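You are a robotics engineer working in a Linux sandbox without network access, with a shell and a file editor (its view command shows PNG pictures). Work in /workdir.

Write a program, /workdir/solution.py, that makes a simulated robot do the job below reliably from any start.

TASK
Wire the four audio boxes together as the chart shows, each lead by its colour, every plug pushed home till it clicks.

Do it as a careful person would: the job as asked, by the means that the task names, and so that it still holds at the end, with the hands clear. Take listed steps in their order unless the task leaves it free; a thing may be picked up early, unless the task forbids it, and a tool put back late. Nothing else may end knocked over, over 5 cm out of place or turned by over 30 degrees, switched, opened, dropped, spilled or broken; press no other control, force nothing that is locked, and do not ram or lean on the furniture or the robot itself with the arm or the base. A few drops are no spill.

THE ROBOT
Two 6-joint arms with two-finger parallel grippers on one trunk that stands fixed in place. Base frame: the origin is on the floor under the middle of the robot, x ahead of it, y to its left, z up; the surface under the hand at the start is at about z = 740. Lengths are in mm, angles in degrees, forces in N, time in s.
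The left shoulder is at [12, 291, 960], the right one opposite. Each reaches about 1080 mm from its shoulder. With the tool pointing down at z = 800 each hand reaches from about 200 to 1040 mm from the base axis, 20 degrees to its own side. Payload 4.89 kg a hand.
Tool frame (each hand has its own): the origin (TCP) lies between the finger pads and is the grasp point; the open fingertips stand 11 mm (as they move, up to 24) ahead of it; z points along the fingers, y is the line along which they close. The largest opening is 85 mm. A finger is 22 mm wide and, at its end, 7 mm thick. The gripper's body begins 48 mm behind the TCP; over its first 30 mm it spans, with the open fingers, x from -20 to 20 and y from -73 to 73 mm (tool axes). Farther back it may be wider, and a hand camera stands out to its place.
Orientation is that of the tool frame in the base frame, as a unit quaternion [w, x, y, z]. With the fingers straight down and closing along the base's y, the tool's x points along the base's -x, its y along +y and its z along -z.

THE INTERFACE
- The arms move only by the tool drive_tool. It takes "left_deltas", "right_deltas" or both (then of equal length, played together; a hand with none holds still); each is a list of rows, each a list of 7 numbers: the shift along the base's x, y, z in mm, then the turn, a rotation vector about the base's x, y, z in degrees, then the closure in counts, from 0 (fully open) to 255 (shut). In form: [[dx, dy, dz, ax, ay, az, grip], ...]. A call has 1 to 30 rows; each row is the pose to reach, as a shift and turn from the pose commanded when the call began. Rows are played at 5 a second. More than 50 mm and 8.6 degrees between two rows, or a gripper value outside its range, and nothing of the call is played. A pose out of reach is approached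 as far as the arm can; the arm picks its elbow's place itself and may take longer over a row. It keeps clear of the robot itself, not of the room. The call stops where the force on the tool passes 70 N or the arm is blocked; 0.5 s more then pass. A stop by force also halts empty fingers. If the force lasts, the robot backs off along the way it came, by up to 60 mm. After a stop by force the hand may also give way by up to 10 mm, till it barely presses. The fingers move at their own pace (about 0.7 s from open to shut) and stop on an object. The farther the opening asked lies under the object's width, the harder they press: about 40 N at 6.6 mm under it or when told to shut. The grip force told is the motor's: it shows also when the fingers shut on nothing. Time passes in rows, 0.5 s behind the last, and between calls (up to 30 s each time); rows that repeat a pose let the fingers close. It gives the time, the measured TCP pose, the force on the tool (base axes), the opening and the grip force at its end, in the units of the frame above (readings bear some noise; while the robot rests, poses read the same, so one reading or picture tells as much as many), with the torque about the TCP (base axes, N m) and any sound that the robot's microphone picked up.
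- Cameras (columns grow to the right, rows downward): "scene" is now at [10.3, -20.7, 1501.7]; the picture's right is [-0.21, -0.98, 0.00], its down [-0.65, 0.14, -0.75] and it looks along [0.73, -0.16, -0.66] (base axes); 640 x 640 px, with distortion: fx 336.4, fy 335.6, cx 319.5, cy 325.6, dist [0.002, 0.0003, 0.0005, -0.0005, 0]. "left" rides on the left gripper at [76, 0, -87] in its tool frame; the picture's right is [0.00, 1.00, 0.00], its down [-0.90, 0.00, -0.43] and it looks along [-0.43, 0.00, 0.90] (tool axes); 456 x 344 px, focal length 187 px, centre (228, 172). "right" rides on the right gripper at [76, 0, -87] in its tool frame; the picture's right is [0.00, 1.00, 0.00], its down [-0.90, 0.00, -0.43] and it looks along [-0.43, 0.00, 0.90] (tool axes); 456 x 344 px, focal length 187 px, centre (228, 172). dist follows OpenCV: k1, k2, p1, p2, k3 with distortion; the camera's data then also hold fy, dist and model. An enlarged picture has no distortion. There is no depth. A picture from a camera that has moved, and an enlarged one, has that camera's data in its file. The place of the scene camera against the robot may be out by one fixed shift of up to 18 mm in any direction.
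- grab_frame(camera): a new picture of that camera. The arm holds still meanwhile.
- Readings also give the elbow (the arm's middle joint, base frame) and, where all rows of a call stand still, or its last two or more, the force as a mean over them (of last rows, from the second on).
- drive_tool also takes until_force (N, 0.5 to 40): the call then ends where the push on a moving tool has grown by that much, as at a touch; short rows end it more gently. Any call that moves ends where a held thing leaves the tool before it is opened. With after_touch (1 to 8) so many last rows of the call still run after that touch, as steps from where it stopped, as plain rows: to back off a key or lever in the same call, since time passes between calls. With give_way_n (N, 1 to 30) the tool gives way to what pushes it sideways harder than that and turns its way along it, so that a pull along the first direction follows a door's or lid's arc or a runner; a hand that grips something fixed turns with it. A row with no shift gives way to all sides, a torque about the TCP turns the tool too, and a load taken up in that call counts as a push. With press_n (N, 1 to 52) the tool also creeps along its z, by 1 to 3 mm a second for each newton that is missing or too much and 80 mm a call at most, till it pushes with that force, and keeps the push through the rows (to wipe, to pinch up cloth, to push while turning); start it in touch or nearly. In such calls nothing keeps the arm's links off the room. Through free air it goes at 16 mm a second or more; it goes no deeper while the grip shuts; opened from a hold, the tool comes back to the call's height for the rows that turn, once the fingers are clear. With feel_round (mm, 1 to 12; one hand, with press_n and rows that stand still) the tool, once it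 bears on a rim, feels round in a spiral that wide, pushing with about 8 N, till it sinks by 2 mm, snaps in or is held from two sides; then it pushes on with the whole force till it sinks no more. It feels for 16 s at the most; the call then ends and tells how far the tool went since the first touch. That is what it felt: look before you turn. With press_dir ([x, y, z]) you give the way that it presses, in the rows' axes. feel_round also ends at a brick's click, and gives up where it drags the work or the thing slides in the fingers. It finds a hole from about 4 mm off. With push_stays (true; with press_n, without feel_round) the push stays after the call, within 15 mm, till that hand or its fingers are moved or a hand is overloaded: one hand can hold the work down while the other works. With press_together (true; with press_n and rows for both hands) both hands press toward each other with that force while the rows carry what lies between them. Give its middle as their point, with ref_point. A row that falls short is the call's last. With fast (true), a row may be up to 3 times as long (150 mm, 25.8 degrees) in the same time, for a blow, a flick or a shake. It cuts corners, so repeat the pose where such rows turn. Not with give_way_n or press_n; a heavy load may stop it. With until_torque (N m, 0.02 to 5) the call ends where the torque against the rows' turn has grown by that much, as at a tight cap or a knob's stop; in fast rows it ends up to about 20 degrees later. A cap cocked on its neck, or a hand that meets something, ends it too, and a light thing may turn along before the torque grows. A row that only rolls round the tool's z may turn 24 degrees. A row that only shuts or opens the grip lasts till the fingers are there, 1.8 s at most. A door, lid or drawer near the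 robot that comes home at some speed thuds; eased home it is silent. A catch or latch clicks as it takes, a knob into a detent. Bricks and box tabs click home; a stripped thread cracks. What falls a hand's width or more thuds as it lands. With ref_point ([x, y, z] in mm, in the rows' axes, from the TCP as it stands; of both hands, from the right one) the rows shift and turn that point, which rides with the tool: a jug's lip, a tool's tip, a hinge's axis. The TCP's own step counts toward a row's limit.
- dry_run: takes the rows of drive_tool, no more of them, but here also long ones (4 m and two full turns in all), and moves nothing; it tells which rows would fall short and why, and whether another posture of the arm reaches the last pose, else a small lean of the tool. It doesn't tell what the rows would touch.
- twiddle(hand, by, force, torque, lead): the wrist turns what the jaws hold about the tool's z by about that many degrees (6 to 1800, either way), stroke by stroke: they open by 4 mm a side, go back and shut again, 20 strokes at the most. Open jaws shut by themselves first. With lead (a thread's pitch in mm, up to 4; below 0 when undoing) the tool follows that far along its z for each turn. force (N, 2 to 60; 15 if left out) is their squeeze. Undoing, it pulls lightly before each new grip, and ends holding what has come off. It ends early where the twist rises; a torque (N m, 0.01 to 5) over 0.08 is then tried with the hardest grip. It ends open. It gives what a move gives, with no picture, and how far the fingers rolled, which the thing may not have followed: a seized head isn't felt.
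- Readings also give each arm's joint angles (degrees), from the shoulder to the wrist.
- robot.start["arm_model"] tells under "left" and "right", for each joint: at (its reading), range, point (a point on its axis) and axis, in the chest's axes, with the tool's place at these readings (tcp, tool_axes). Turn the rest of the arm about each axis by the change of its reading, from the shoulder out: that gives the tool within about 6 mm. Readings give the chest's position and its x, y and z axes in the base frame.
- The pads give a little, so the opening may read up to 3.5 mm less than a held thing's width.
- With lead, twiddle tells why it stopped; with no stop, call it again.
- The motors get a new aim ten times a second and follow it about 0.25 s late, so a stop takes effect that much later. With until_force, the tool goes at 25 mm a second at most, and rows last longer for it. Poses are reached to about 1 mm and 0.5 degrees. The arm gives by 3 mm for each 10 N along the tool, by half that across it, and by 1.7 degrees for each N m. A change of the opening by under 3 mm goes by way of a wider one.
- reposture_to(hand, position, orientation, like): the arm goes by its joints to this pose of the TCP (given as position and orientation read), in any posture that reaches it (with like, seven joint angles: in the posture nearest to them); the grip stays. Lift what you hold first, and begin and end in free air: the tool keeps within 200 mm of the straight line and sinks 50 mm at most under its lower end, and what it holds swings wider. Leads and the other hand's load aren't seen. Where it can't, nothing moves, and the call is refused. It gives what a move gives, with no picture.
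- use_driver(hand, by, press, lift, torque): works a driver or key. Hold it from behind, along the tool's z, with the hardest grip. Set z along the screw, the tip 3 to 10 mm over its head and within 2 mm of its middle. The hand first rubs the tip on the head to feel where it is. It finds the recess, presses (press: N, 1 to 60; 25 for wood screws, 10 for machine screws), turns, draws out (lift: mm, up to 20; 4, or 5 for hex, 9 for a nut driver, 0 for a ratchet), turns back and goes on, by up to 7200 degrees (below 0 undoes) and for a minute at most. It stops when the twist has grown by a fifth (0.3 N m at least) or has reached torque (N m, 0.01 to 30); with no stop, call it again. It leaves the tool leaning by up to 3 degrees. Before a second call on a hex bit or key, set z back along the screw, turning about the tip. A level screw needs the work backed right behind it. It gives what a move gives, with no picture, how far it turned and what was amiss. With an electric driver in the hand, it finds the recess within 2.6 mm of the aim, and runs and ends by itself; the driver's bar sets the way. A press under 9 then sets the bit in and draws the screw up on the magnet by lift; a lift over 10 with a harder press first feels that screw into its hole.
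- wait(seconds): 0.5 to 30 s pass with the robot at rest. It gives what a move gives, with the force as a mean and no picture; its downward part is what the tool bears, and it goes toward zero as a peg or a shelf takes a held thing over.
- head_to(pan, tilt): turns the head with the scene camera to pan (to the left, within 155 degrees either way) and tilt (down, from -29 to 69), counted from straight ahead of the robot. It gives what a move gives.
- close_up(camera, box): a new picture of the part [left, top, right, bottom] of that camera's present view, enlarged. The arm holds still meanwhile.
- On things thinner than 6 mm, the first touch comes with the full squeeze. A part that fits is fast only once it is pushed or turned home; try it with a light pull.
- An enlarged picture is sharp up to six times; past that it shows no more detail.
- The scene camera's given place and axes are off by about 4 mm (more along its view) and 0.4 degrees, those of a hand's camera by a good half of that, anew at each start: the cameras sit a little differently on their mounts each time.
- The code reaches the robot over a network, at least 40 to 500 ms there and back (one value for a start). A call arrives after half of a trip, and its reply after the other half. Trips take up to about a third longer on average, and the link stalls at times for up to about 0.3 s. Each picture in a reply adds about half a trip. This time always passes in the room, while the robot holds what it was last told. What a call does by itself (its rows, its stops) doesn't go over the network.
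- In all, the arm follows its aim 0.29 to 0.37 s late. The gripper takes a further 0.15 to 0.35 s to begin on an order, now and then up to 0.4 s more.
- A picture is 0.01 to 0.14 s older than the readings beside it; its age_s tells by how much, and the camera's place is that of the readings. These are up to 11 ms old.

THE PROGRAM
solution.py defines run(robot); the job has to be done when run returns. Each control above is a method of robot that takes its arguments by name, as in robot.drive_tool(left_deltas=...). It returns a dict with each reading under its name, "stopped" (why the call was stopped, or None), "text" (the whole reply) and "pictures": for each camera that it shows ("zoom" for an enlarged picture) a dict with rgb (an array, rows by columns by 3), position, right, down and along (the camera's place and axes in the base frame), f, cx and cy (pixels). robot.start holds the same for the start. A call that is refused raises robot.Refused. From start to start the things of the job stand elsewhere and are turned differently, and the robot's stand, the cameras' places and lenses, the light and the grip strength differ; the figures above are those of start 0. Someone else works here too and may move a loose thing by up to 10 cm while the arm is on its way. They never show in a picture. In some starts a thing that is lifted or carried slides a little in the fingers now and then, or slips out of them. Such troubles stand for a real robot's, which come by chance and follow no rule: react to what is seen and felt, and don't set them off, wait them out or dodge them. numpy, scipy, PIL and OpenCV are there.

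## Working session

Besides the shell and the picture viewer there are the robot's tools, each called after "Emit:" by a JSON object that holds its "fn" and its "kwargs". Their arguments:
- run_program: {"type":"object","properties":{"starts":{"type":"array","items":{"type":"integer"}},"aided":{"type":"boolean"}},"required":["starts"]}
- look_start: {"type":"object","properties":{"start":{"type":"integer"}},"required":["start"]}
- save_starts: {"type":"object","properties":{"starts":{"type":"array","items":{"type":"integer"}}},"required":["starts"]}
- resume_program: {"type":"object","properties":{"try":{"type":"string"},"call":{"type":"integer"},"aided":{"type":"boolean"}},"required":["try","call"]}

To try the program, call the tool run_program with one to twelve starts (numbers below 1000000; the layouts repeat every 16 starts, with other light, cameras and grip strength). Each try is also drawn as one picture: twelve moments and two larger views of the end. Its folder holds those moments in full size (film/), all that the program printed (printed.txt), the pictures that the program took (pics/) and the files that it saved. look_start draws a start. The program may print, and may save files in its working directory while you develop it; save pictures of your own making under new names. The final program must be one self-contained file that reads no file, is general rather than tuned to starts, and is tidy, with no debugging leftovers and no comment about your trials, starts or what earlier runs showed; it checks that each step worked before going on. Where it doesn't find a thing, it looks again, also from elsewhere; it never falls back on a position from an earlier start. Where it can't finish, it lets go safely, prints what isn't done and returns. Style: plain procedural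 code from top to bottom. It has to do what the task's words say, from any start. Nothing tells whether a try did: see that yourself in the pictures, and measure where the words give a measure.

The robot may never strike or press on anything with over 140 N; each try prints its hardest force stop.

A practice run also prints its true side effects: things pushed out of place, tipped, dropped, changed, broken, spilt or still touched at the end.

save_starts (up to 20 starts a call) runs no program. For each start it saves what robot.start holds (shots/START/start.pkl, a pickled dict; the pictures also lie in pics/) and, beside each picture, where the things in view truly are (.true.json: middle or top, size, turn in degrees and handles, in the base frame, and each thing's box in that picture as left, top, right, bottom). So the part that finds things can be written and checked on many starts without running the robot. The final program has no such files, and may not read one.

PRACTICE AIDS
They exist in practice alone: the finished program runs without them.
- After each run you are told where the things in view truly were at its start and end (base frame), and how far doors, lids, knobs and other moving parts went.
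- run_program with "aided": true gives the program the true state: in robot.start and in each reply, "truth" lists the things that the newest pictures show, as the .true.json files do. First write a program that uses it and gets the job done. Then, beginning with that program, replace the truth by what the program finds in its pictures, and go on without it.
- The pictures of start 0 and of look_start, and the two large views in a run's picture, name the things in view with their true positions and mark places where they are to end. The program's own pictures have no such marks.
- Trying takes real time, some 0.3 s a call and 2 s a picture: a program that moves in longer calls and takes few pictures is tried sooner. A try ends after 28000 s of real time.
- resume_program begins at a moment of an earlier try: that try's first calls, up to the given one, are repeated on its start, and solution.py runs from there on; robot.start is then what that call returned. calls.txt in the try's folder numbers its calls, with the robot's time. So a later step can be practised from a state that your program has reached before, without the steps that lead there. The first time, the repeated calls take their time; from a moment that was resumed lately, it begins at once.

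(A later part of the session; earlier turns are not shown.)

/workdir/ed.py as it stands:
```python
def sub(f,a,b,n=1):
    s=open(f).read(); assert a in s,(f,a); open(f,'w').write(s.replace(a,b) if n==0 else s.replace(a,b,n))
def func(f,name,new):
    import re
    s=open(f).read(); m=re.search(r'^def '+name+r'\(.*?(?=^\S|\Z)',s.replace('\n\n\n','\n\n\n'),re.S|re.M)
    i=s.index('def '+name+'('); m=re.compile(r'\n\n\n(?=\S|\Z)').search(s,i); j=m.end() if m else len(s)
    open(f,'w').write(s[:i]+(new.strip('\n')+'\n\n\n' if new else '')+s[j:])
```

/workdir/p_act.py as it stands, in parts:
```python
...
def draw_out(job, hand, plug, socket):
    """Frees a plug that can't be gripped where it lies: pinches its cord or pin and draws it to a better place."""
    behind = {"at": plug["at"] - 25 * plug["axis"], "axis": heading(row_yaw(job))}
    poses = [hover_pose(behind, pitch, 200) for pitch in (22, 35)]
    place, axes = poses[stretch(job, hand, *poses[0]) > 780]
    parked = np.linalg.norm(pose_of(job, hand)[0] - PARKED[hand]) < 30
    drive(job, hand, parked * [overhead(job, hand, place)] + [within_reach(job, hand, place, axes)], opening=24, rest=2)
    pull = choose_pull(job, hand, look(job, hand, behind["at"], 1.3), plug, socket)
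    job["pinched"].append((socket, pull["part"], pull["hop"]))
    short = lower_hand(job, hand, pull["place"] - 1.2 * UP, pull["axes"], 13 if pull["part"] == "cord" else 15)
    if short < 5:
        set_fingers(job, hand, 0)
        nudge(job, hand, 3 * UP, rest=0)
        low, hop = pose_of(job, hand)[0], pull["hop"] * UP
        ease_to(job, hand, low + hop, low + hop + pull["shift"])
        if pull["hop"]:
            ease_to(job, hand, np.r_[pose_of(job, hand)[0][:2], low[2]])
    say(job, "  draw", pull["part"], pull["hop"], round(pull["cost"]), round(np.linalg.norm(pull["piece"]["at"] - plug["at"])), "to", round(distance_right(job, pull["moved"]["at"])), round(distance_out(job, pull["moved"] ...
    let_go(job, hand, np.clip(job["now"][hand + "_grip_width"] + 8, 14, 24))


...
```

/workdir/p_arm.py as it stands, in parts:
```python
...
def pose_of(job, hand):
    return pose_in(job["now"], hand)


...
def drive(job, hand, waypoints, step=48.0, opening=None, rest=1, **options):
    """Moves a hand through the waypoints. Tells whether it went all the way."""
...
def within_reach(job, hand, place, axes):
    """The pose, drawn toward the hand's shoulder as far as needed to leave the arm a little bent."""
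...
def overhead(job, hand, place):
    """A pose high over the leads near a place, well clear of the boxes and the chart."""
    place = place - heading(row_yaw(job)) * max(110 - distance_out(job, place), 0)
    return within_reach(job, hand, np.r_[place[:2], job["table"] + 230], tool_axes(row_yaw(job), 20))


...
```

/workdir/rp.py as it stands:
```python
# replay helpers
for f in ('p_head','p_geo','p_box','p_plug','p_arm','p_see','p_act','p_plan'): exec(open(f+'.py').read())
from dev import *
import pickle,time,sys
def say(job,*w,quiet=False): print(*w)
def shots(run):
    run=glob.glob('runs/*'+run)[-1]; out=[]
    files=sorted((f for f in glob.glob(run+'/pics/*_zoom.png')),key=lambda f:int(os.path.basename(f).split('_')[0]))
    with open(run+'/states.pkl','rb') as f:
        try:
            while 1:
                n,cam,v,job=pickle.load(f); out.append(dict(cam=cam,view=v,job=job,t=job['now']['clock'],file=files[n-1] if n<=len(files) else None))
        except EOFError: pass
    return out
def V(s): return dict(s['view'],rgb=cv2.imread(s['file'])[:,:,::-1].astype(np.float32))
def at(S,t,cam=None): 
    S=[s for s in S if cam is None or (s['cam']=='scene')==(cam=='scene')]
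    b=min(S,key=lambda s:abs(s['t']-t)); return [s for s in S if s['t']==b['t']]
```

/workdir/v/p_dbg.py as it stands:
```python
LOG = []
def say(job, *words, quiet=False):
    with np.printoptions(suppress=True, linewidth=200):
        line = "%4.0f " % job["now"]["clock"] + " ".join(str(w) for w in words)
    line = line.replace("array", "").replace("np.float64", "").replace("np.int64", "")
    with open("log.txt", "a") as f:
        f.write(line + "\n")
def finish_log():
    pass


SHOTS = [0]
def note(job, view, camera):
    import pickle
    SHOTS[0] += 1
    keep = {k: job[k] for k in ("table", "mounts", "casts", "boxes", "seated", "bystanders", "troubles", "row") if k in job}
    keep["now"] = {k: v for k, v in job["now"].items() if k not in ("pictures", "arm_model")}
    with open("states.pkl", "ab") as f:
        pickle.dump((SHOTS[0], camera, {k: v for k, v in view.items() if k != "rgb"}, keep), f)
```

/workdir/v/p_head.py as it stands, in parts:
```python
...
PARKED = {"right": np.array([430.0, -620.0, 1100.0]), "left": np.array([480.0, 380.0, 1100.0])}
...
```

```bash
cd /workdir && cat p_see.py p_dbg.py mkres.py lg.sh build.sh
```

```text
# ---------------------------------------------------------------- looking round

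def set_row(job):
    """Fixes the line of the boxes' fronts, from which places on the table are counted."""
    x, y, yaw = job["boxes"]["tone control"]
    job["row"] = (x, y, yaw + np.median([wrap(pose[2] - yaw) for pose in job["boxes"].values()]))


def row_yaw(job):
    return job["row"][2]


def row_point(job, right, out):
    """The table point so far to the right of the tone control's middle and so far in front of the row."""
    x, y, yaw = job["row"]
    return [x, y, job["table"]] + np.multiply.outer(right, heading(yaw - 90)) - np.multiply.outer(out, heading(yaw))


def distance_out(job, place):
    return (row_point(job, 0, 0) - place) @ heading(row_yaw(job))


def distance_right(job, place):
    return (place - row_point(job, 0, 0)) @ heading(row_yaw(job) - 90)


def socket_pose(job, socket):
    """A socket's middle and the way into it."""
    name, number = socket
    pose = job["boxes"][name]
    return socket_places(name, pose, job["table"] + SOCKET_HEIGHT)[number], heading(pose[2])


def colour_of(socket):
    return BOXES[socket[0]][socket[1]]


def seated_plug(job, socket):
    middle, way = socket_pose(job, socket)
    return {"colour": colour_of(socket), "at": middle - BODY_FRONT * way, "axis": way}


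def look(job, camera, middle, zoom):
    """An enlarged picture round a point, with the camera's error taken out as far as it is known."""
    lens, mount = job["lenses"][camera], job["mounts"].get(camera, np.zeros(6))
    if camera != "scene":
        place, axes = pose_of(job, camera)
        lens = dict(lens, p=place + axes @ lens["p"], R=axes @ lens["R"])
    whole = np.array(lens["rgb"].shape[1::-1])
    size = np.round(whole / zoom)
    corner = np.clip(np.round(project(corrected(lens, mount), middle) - size / 2), 0, whole - size)
    reply = job["robot"].close_up(camera=camera, box=[int(edge) for edge in np.r_[corner, corner + size]])
    view = dict(corrected(as_view(reply["pictures"]["zoom"]), mount), cast=job["casts"].get(camera))
    note(job, view, camera)  # dbg
    return view


def row_guesses(view, table):
    """Poses that the tone control may have, from each blue box top that has a green one beside it."""
    x, y = np.meshgrid(np.arange(100, 1400, 4.0), np.arange(-1000, 1000, 4.0))
    grid = np.dstack([x, y, np.full_like(x, table + BOX_HEIGHT)])
    red, green, blue = np.log(cv2.GaussianBlur(sample(view, grid), (0, 0), 1.0) + 6).transpose(2, 0, 1)
    tops = []
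    for mask in ((blue - red > 0.35) & (blue - green > 0.17), (green - red > 0.25) & (green - blue > -0.1)):
        labels, count = ndimage.label(ndimage.binary_opening(mask, iterations=2))
        tops.append([grid[labels == k].mean(0) for k in range(1, count + 1) if 250 < (labels == k).sum() < 2600])
    pairs = sorted(itertools.product(*tops), key=lambda pair: abs(np.linalg.norm(pair[1] - pair[0]) - 190))
    guesses = []
    for blue_top, green_top in pairs[:3]:
        yaw = yaw_of(green_top - blue_top) + 90
        guesses.append(np.r_[(blue_top - BOX_DEPTH / 2 * heading(yaw))[:2], wrap(yaw)])
    return guesses


def locate_box(job, view, name, guess, searches, needed=None):
    """Fits a box at a guess, trying the searches (reach, swing) in turn until enough of its rings agree.
    Gives its pose and the share of each ring that agrees, or None."""
    height = job["table"] + SOCKET_HEIGHT
    taken = [place for other, pose in job["boxes"].items() if other != name
             for place in socket_places(other, pose, height)]
    needed = needed or sum(0.2 if (name, k) in job["seated"] else 0.45 for k in range(len(BOXES[name])))
    for reach, swing in searches:
        pose = search_box(view, name, guess, height, reach, swing, taken)[0] if reach else guess
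        pose, agreed = fit_box(view, name, pose, height)
        if agreed.sum() >= needed:
            return pose, agreed
    return None


def find_boxes(job):
    """Finds the row of boxes with the head camera, turning the head where it must."""
    robot = job["robot"]
    pan, tilt = robot.start["head pan, tilt"]
    for aside in (0, -25, 25, -50, 50):
        if aside:
            robot.head_to(pan=pan + aside, tilt=tilt)
        job["lenses"]["scene"] = as_view(robot.grab_frame(camera="scene")["pictures"]["scene"])
        for guess in row_guesses(job["lenses"]["scene"], job["table"]):
            job["boxes"] = {}
            for name, right in (("tone control", 0), ("headphone amp", 190), ("converter", -180), ("battery", 330)):
                guess = job["boxes"].get("tone control", guess)
                near = guess + right * heading(guess[2] - 90)
                view = look(job, "scene", np.r_[near[:2], job["table"] + SOCKET_HEIGHT], 5)
                found = locate_box(job, view, name, near, ((50, 18), (130, 35)))
                say(job, "box", name, near.round(), found and (found[0].round(1), found[1].round(1)))  # dbg
                if not found:
                    break
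                job["boxes"][name] = found[0]
                if name == "tone control":
                    job["casts"]["scene"] = white_cast(view, name, found[0], job["table"] + SOCKET_HEIGHT)
            else:
                set_row(job)
                return True
    job["boxes"] = {}
    return False


def calibrate_hand(job, hand):
    """Looks at the rings from several sides to learn how a hand's camera sits on its mount.
    Gives the poses of the boxes that it measured, or None."""
    height = job["table"] + SOCKET_HEIGHT
    middle = (socket_pose(job, ("tone control", 4))[0] + socket_pose(job, ("headphone amp", 0))[0]) / 2
    sightings, boxes, casts, sides, waypoints = [], {}, [], set(), [overhead(job, hand, middle)]
    for aside, pitch, ahead in ((0, 45, 0.15), (30, 40, 0.3), (10, 22, 0.55), (-10, 58, 0.0), (-30, 40, 0.3)):
        axes = tool_axes(row_yaw(job) + aside, pitch)
        for distance in range(170, 320, 10):
            place = middle - axes @ (HAND_CAMERA + distance * unit([-ahead, 0, 1]))
            if place[2] > job["table"] + 95 and stretch(job, hand, place, axes) < 795:
                break
        if not in_reach(job, hand, waypoints + [(place, axes)]):
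            continue
        drive(job, hand, waypoints + [(place, axes)], opening=24, rest=2)
        waypoints = []
        for name in ("tone control", "headphone amp"):
            guess = boxes.get(name, job["boxes"][name])
            view = look(job, hand, 0.8 * np.r_[guess[:2], height] + 0.2 * middle, distance / 85)
            pose = search_box(view, name, guess, height, 12 if name in boxes else 45, 6)[0]
            pose, agreed = fit_box(view, name, pose, height)
            say(job, "  calview", aside, pitch, distance, name[:4], agreed.round(1))  # dbg
            if (agreed > 0.5).sum() >= 2 and agreed.mean() > 0.45:
                boxes[name] = pose
                sides.add(aside)
                sightings.append((view, name, *ring_rays(view, name, pose, height)))
                if any(share > 0.5 and colour == "white" for share, colour in zip(agreed, BOXES[name])):
                    casts.append(white_cast(view, name, pose, height))
    if len(sides) < 2 or not casts:
        return None
    mount, fitted, poses, error = fit_mount(sightings, boxes, height, 2.5, (0.1 if job["mounts"] else 2.0, 5.0))
    say(job, "cal", hand, mount.round(2), round(fitted, 2), {n[:4]: p.round(1) for n, p in poses.items()}, round(error, 2), len(sightings), np.median(casts, 0).round(2))  # dbg
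    if error > 0.3:
        return None
    job["mounts"][hand], job["casts"][hand], job["table"] = mount, np.median(casts, 0), fitted - SOCKET_HEIGHT
    return poses


def calibrate_head(job, measured):
    """Learns the head camera's error from boxes that a hand's camera has measured."""
    height, sightings = job["table"] + SOCKET_HEIGHT, []
    for name in measured:
        view = look(job, "scene", np.r_[job["boxes"][name][:2], height], 6)
        found = locate_box(job, view, name, job["boxes"][name], ((8, 3),))
        if found:
            sightings.append((view, name, *ring_rays(view, name, found[0], height)))
    if not sightings:
        return
    mount, _, _, error = fit_mount(sightings, measured, height, 10.0, (0.02, 0.02))
    say(job, "cal scene", mount.round(2), round(error, 2))  # dbg
    if error > 0.5:
        return
    job["mounts"]["scene"] = mount
    shift = np.mean([measured[name] - job["boxes"][name] for name in measured], axis=0)
    job["boxes"] = {name: measured.get(name, pose + shift) for name, pose in job["boxes"].items()}
    set_row(job)


def loose_plugs(job, view):
    """The plugs that a picture shows on the table by the boxes."""
    grid = row_point(job, *np.meshgrid(np.arange(-350, 520.0), np.arange(-30, 320.0)))
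    allowed = np.ones(grid.shape[:2], bool)
    for name, pose in job["boxes"].items():
        local = (grid - [pose[0], pose[1], 0]) @ turn(UP, pose[2])
        half = (len(BOXES[name]) - 1) * SOCKET_STEP / 2 + BOX_MARGIN
        allowed &= (local[..., 0] < -4) | (local[..., 0] > BOX_DEPTH) | (np.abs(local[..., 1]) > half)
    plugs = find_plugs(view, grid, allowed, job["table"])
    for socket in job["seated"]:
        seated = seated_plug(job, socket)
        sight = unit(seated["at"] - view["p"])
        plugs = [plug for plug in plugs if plug["colour"] != seated["colour"]
                 or np.linalg.norm(np.cross(plug["at"] - seated["at"], sight)) > 9]
    return likeliest(job, plugs)


def likeliest(job, plugs):
    """The best of these plugs, each once, and of each colour no more than are still loose."""
    kept = []
    for plug in sorted(plugs, key=lambda p: -p["score"]):
        colours = [colour_of(socket) for socket in job["seated"]] + [other["colour"] for other in kept]
        if colours.count(plug["colour"]) < 4 and all(np.linalg.norm(plug["at"] - other["at"]) > 11 for other in kept
                                                     if other["colour"] == plug["colour"]):
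            kept.append(plug)
    return kept


def shows_home(job, view, socket):
    """Whether the picture shows a plug of the socket's colour standing right against it."""
    plug, offsets = seated_plug(job, socket), np.arange(-30.0, 6.0)
    scores = plug_scores(view, plug["colour"], plug["at"] + np.outer(offsets, plug["axis"]), [yaw_of(plug["axis"])])
    return scores.max() > 1.0 and offsets[scores.argmax()] > -4


def survey(job):
    """Parks the hands and looks over the table: places the boxes anew, notes sockets that have come empty,
    and gives a picture of the table and the loose plugs."""
    park(job)
    views = [look(job, "scene", row_point(job, 80, 130), 2.8)]
    views += [look(job, "scene", row_point(job, right, 95), 5.5) for right in (-150, 80, 310)]
    job["doubtful"] = set()
    for name, pose in job["boxes"].items():
        middle = np.r_[pose[:2], job["table"] + SOCKET_HEIGHT]
        view = min(views[1:], key=lambda v: abs(project(v, middle)[0] - v["rgb"].shape[1] / 2))
        found = locate_box(job, view, name, pose, ((0, 0), (30, 10)))
        if not found and any((name, k) not in job["seated"] for k in range(len(BOXES[name]))):
            found = locate_box(job, look(job, "scene", middle, 4.5), name, pose, ((30, 10), (130, 35)))
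        say(job, "  ", name[:4], found and ((found[0] - pose).round(1), found[1].round(1)), quiet=True)  # dbg
        if found:
            job["boxes"][name] = found[0]
            job["seated"] -= {(name, k) for k in np.flatnonzero(found[1] > 0.85)}
        job["doubtful"] |= {socket for socket in job["seated"] if socket[0] == name and not shows_home(job, view, socket)}
    job["doubtful"] and say(job, "  doubtful", job["doubtful"])  # dbg
    view = merged(views, row_point(job, -400, -60), row_yaw(job), (970, 430))
    return view, loose_plugs(job, view)


RESUME = None
def say(job, *words, quiet=False):
    with np.printoptions(suppress=True, linewidth=200):
        line = "%4.0f " % job["now"]["clock"] + " ".join(str(w) for w in words)
    line = line.replace("array", "").replace("np.float64", "").replace("np.int64", "")
    with open("log.txt", "a") as f:
        f.write(line + "\n")
def finish_log():
    pass


SHOTS = [0]
def note(job, view, camera):
    import pickle
    SHOTS[0] += 1
    keep = {k: job[k] for k in ("table", "mounts", "casts", "boxes", "seated", "bystanders", "troubles", "row", "pinched") if k in job}
    keep["now"] = {k: v for k, v in job["now"].items() if k not in ("pictures", "arm_model")}
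    with open("states.pkl", "ab") as f:
        pickle.dump((SHOTS[0], camera, {k: v for k, v in view.items() if k != "rgb"}, keep), f)


def resumed(robot):
    import base64, pickle
    job, start, code = pickle.loads(base64.b64decode(RESUME))
    for key, value in start.items():
        if key not in robot.start: robot.start[key] = value
    job["robot"] = robot
    job["now"] = robot.wait(seconds=0.5)
    for lens in job["lenses"].values(): lens["rgb"] = np.zeros(lens["rgb"])
    job["lenses"]["scene"] = as_view(robot.grab_frame(camera="scene")["pictures"]["scene"])
    job["grip"] = {h: 255 if job["now"][h + "_finger_force"] > 5 else round(255 * (1 - min(job["now"][h + "_grip_width"] + 0.3, 85) / 85)) for h in PARKED}
    exec(code, globals(), {"job": job})


# mkres.py run t 'code' : solution.py that resumes with the state noted at time t
import base64,subprocess
from rp import *
run,t,code=sys.argv[1],float(sys.argv[2]),sys.argv[3]
S=shots(run); s=[x for x in S if x['t']<=t][-1]; job=dict(s['job']); job.pop('now')
st=pickle.load(open('shots/0/start.pkl','rb'))
job.setdefault('pinched',[]); job.update(doubtful=set(),caught=set(),clicked=False,fumbled=False,lenses={})
d=glob.glob('runs/*'+run)[-1]
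for hand in PARKED:
    x=[y for y in S if y['cam']==hand][0]
    p,ax=pose_in(x['job']['now'],hand); v=x['view']   # first hand picture: mount still unknown
    import json
    j=json.load(open(d+f'/pics/000_{hand}.json'))
    job['lenses'][hand]=dict(p=(v['p']-p)@ax,R=ax.T@v['R'],f=j['f'],fy=j.get('fy',j['f']),cx=j['cx'],cy=j['cy'],dist=j.get('dist'),rgb=(344,456,3))
start={'arm_model':st['arm_model'],'chest position':s['job']['now']['chest position']}
subprocess.run('./build.sh')
src=open('solution.py').read().replace('RESUME = None','RESUME = '+repr(base64.b64encode(pickle.dumps((job,start,code)))))
open('solution.py','w').write(src)
#!/bin/bash
# lg.sh run [t0 t1]
f=$(ls -d /workdir/runs/*$1 | tail -1)/log.txt
if [ -n "$2" ]; then awk -v a=$2 -v b=$3 '$1>=a && $1<=b' $f | grep -v "^ *[0-9]*    \(conv\|tone\|head\|batt\) (((" | cut -c1-190
else grep -v "^ *[0-9]*    \(conv\|tone\|head\|batt\)\|push" $f | cut -c1-170; fi
#!/bin/bash
cd /workdir
if [ "$1" = final ]; then
  cat p_head.py p_geo.py p_box.py p_plug.py p_arm.py p_see.py p_act.py p_plan.py | grep -v '# dbg' > solution.py
else
  cat p_head.py p_dbg.py p_geo.py p_box.py p_plug.py p_arm.py p_see.py p_act.py p_plan.py > solution.py
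fi
python -m pyflakes solution.py 2>/dev/null || python -c "import solution"
```

```bash
cd /workdir && python - <<'E'
import ed
ed.sub('p_act.py','''    parked = np.linalg.norm(pose_of(job, hand)[0] - PARKED[hand]) < 30
    drive(job, hand, parked * [overhead(job, hand, place)] + [within_reach(job, hand, place, axes)], opening=24, rest=2)
''','''    parked = np.linalg.norm(pose_of(job, hand)[0] - PARKED[hand]) < 30
    way_there = [overhead(job, hand, place)] if parked else []
    drive(job, hand, way_there + [within_reach(job, hand, place, axes)], opening=24, rest=2)
''')
E
ls runs | tail -15; ./lg.sh 018_start74 | tail -40; ./lg.sh 018_start78 | tail -25
```

```text
015_start51
016_start51
017_start51
018_start65
018_start66
018_start67
018_start69
018_start70
018_start71
018_start72
018_start73
018_start74
018_start75
018_start78
018_start79
   4 box converter [1002.  -74.  -45.] (([1001.8,  -65.4,  -49.6]), ([1. , 0.6]))
   4 box battery [ 642. -434.  -45.] (([ 626.4, -424. ,  -43.9]), ([1., 1.]))
  12   calview 0 45 170 tone [0.4 0.8 1.  1.  0.5]
  12   calview 0 45 170 head [1. 1. 1.]
  15   calview 30 40 170 tone [0.6 0.9 1.  1.  0.7]
  15   calview 30 40 170 head [1.  1.  0.6]
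  18   calview 10 22 200 tone [0.5 1.  1.  0.9 0.1]
  18   calview 10 22 200 head [1. 1. 1.]
  22   calview -10 58 170 tone [0.  0.6 1.  1.  1. ]
  22   calview -10 58 170 head [1. 1. 1.]
  25   calview -30 40 170 tone [0.  0.3 0.8 1.  0.4]
  25   calview -30 40 170 head [1. 1. 1.]
  25 cal right [ 0.14 -0.02  0.2  -1.91  0.64 -2.32] 765.92 {'head': ([ 718.8, -328.4,  -44.7]), 'tone': ([ 869.5, -212.3,  -45. ])} 0.08 10 [0.04 0.1 ]
  31 cal scene [ 0.15  0.42 -0.29  4.92  4.35  7.6 ] 0.03
  37   calview 0 45 170 tone [0.3 0.6 1.  1.  0.4]
  37   calview 0 45 170 head [1. 1. 1.]
  40   calview 30 40 170 tone [0.3 0.4 1.  1.  0.5]
  40   calview 30 40 170 head [1.  1.  0.7]
  44   calview 10 22 200 tone [0.3 0.8 1.  0.8 0.1]
  44   calview 10 22 200 head [1. 1. 1.]
  47   calview -10 58 170 tone [0.  0.4 1.  1.  0.6]
  47   calview -10 58 170 head [1. 1. 1.]
  50   calview -30 40 170 tone [0.  0.1 0.6 1.  0.4]
  50   calview -30 40 170 head [1. 1. 1.]
  50 cal left [-0.13 -0.04  0.24  1.64  0.55 -2.09] 766.1 {'head': ([ 719.8, -328.2,  -44.7]), 'tone': ([ 870.6, -211.9,  -45. ])} 0.07 9 [-0.01  0.04]
  56 survey 0 [('w', 2.0), ('w', 2.0), ('w', 2.0), ('w', 2.0), ('y', 2.0), ('r', 2.0), ('r', 2.0), ('y', 2.0), ('r', 2.0), ('r', 2.0), ('y', 1.9), ('y', 1.9)]
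  56 order [3, 0, 2, 1, 5, 4] 3.6
  56 red s,d,yaw -1 81 17 -> ('tone control', 3) ['right', 22, 0, 663, 7]
  71   look [-0.4  1.3 -1.7] z 5.3 dyaw -1 tilt 3 sc 2.05 fit 0.78
  79   soft 12.9 6.9
  81   grip [ 0.  0. 24.  0.] short 0.5 w 12.8
  90   box (([-0.4,  0.2, -0.1]), ([0.5, 0.6, 0.2, 0.7, 0.3]))
  90   held [ 0.6 -0.4  0. ] [-0. -1. -0.] 1.0 1
  97   in 18.7 [-7.8, 2.8, 2.0]
 101   home True [-1.4  0.2  0.3] 8
 116 survey 1 [('w', 2.0), ('w', 2.0), ('w', 2.0), ('w', 2.0), ('y', 2.0), ('r', 2.0), ('r', 2.0), ('y', 2.0), ('y', 1.9), ('y', 1.9), ('r', 1.8)]
 116   ends [30. 30.  4.] [71. 71.  5.]
 116 red s,d,yaw 46 42 21 -> ('headphone amp', 1) ['right', 35, 0, 587, -10]
 127   look [ 0.2  0.5 -1.9] z 5.1 dyaw -1 tilt 2 sc 1.79 fit 0.96
 127   blocked False [71.7 -5.  24.   0. ] -4.6
  40   calview 0 45 170 head [1.  1.  0.9]
  44   calview 30 40 170 tone [1.  0.6 1.  1.  1. ]
  44   calview 30 40 170 head [0.9 1.  0.8]
  48   calview 10 22 200 tone [1. 1. 1. 1. 1.]
  48   calview 10 22 200 head [0.8 1.  0.7]
  53   calview -10 58 170 tone [0.  0.3 1.  1.  1. ]
  53   calview -10 58 170 head [1. 1. 1.]
  56   calview -30 40 170 tone [0. 0. 1. 1. 1.]
  56   calview -30 40 170 head [0.8 1.  0.9]
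  56 cal left [0.12 0.22 0.07 1.1  0.18 1.25] 766.13 {'head': ([ 593.5, -346.1,  -45.1]), 'tone': ([ 711.4, -193. ,  -47.1])} 0.08 10 [0.03 0.03]
  63 survey 0 [('w', 2.0), ('w', 2.0), ('w', 2.0), ('w', 2.0), ('r', 2.0), ('r', 2.0), ('r', 2.0), ('r', 2.0), ('y', 2.0), ('y', 2.0), ('y', 2.0), ('y', 2.0)]
  63 order [3, 1, 0, 2, 5, 4] 2.3
  63 red s,d,yaw 22 111 0 -> ('tone control', 3) ['right', 22, 0, 513, 7]
  80   look [ 0.3  0.9 -1.2] z 5.8 dyaw 1 tilt 3 sc 2.05 fit 0.82
  87   soft 13.6 6.2
  89   grip [ 0.  0. 24.  0.] short -0.0 w 13.6
 100   box (([ 0.1,  0.4, -0.2]), ([0.4, 0.6, 0.3, 0.7, 0.2]))
 100   held [ 0.8 -0.5  0.4] [-0.  0. -0.] 0.89 1
 107   in 18.6 [-7.5, 4.8, 1.2]
 111   home True [-1.  -0.1  0.3] 8
 126 survey 1 [('w', 2.0), ('w', 2.0), ('w', 2.0), ('r', 2.0), ('r', 2.0), ('w', 2.0), ('y', 2.0), ('y', 2.0), ('y', 2.0), ('y', 2.0), ('r', 2.0)]
 126   ends [30. 30.  2.] [72. 72.  4.]
 126 red s,d,yaw 90 53 -16 -> ('headphone amp', 1) ['right', 22, 0, 478, 7]
 138   look [-1.3  1.  -0.3] z 6.7 dyaw -1 tilt 2 sc 2.05 fit 0.82
 138   blocked False [83.1 -5.  20.4  1.5] 24.8
```

```bash
cd /workdir && tail -4 runs/018_start74/calls.txt | cut -c1-200; grep -n "" runs/018_start74/calls.txt | awk '{print substr($0,1,110)}' | tail -18; python mkres.py 018_start74 117 'park(job); v,p=survey(job); work_on(job,*next_step(job,v,p)); v,p=survey(job); work_on(job,*next_step(job,v,p)); pl=look_from_hand(job); say(job,"hand sees",[(q["colour"],q["at"].round()) for q in pl]); park(job); survey(job); print(open("log.txt").read())'
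```

```text
83 117.2 s close_up
84 122.1 s dry_run
85 126.6 s drive_tool
86 126.8 s close_up
69:69 92.4 s drive_tool
70:70 94.7 s drive_tool
71:71 97.3 s drive_tool
72:72 98.6 s drive_tool
73:73 99.8 s drive_tool
74:74 101.0 s drive_tool
75:75 102.1 s drive_tool
76:76 104.3 s drive_tool
77:77 105.5 s wait
78:78 112.8 s drive_tool
79:79 116.2 s drive_tool
80:80 116.4 s close_up
81:81 116.7 s close_up
82:82 116.9 s close_up
83:83 117.2 s close_up
84:84 122.1 s dry_run
85:85 126.6 s drive_tool
86:86 126.8 s close_up
```

Emit:
{"fn": "resume_program", "kwargs": {"try": "018_start74", "call": 79}}

```text
start 74: the program ran to its end; ended at 258 s after 67 calls; force stops 0; side effects: none; picture: runs/019_start74/film.png
truly, at the start (base frame, mm): white signal lead middle [765.0, -16.0, 743.0]; white jack plug middle [860.0, -66.0, 746.0], turned -130.0 degrees; white jack plug middle [831.0, -100.0, 746.0], turned -130.0 degrees; red signal lead middle [826.0, 19.0, 743.0]; red jack plug middle [931.0, -3.0, 746.0], turned -114.0 degrees; red jack plug middle [913.0, -44.0, 746.0], turned -114.0 degrees; white signal lead middle [637.0, -135.0, 743.0]; white jack plug middle [729.0, -190.0, 746.0], turned -133.0 degrees; white jack plug middle [699.0, -223.0, 746.0], turned -133.0 degrees; red signal lead middle [719.0, -127.0, 743.0]; red jack plug middle [822.0, -159.0, 746.0], turned -119.0 degrees; red jack plug middle [800.0, -198.0, 746.0], turned -119.0 degrees; yellow power lead middle [504.0, -245.0, 755.0]; yellow power plug middle [571.0, -339.0, 746.0], turned -156.0 degrees; yellow power plug middle [533.0, -353.0, 746.0], turned -157.0 degrees; yellow power lead middle [566.0, -204.0, 742.0]
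truly, at the end (base frame, mm): white signal lead middle [765.0, -16.0, 743.0]; white jack plug middle [860.0, -66.0, 746.0], turned -130.0 degrees; white jack plug middle [831.0, -100.0, 746.0], turned -130.0 degrees; red signal lead middle [826.0, 19.0, 743.0]; red jack plug middle [931.0, -3.0, 746.0], turned -114.0 degrees; red jack plug middle [913.0, -44.0, 746.0], turned -114.0 degrees; white signal lead middle [637.0, -136.0, 743.0]; white jack plug middle [723.0, -196.0, 746.0], turned -140.0 degrees; white jack plug middle [699.0, -223.0, 746.0], turned -133.0 degrees; red signal lead middle [714.0, -206.0, 756.0]; red jack plug middle [841.0, -234.0, 766.0], turned -135.0 degrees; red jack plug middle [715.0, -325.0, 766.0], turned -134.0 degrees; yellow power lead middle [504.0, -245.0, 755.0]; yellow power plug middle [571.0, -339.0, 746.0], turned -156.0 degrees; yellow power plug middle [533.0, -353.0, 746.0], turned -157.0 degrees; yellow power lead middle [566.0, -204.0, 742.0]
 116    tone (([ 0.4, -0.2,  0.1]), ([1. , 1. , 1. , 0.4, 1. ]))
 116    head (([-0.1,  0. , -0. ]), ([1., 1., 1.]))
 116    conv (([ 0.1,  0.1, -0. ]), ([1. , 0.9]))
 116    batt (([-0.1,  0.1,  0. ]), ([1., 1.]))
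 116   ends [30. 30.  3.] [71. 71.  5.]
 116 red s,d,yaw 46 41 21 -> ('headphone amp', 1) ['right', 35, 0, 588, -10]
 127   look [-0.5  0.1 -1.5] z 5.5 dyaw 1 tilt 2 sc 1.83 fit 0.94
 127   blocked False [73. -5. 24.  0.] -4.7
 144   draw relief 0 35 27 to 61 78 short -0.2 w 6.8
 158    tone (([ 0. , -0.1, -0. ]), ([1. , 1. , 1. , 0.5, 1. ]))
 158    head (([ 0. , -0.1,  0. ]), ([1., 1., 1.]))
 158    conv (([-0.1, -0. ,  0. ]), ([1. , 0.9]))
 158    batt (([ 0. , -0.1,  0. ]), ([1., 1.]))
 158   ends [ 2. 30. 30.] [ 4. 73. 73.]
 158 red s,d,yaw 92 47 -15 -> ('headphone amp', 1) ['right', 22, 0, 617, 7]
 169   look [ 1.4  0.7 -1.4] z 5.6 dyaw -2 tilt 3 sc 1.98 fit 0.86
 176   soft 12.8 6.3
 178   grip [ 0.  0. 24.  0.] short 0.2 w 12.8
 190   box (([0.1, 0.1, 0. ]), ([0.2, 0.7, 0.3]))
 190   held [ 1.1 -0.2 -0.1] [-0.  0. -1.] 1.0 1
 198   in 18.3 [-6.9, 6.7, 2.9]
 198    push 0.0 [-7.  7.  3.] 10
 199    push 3.3 [-5.  6.  3.] 8
 200    push 6.6 [-5.  6.  2.] 7
 202    push 9.9 [-4.  7.  2.] 8
 202   home True [-1.8 -0.4  0.2] 8
 251 hand sees [('white', ([825., -95., 747.])), ('white', ([853., -61., 747.])), ('red', ([904., -39., 747.])), ('red', ([923.,   1., 747.])), ('yellow', ([ 641., -291.,  746.])), ('yellow', ([ 572., -338.,  746.])), ('yellow', ([ 667., -258.,  746.])), ('white', ([ 693., -217.,  747.])), ('white', ([ 718., -189.,  747.]))]
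 257    tone (([ 0., -0., -0.]), ([1. , 1. , 1. , 0.5, 1. ]))
 257    head (([-0.1, -0.1, -0. ]), ([1. , 0.4, 1. ]))
 257    conv (([ 0.1,  0. , -0. ]), ([1. , 0.9]))
 257    batt (([-0. ,  0.1, -0. ]), ([1., 1.]))
```

```bash
cd /workdir && ./build.sh && grep -c "RESUME = None" solution.py
```

```text
1
```

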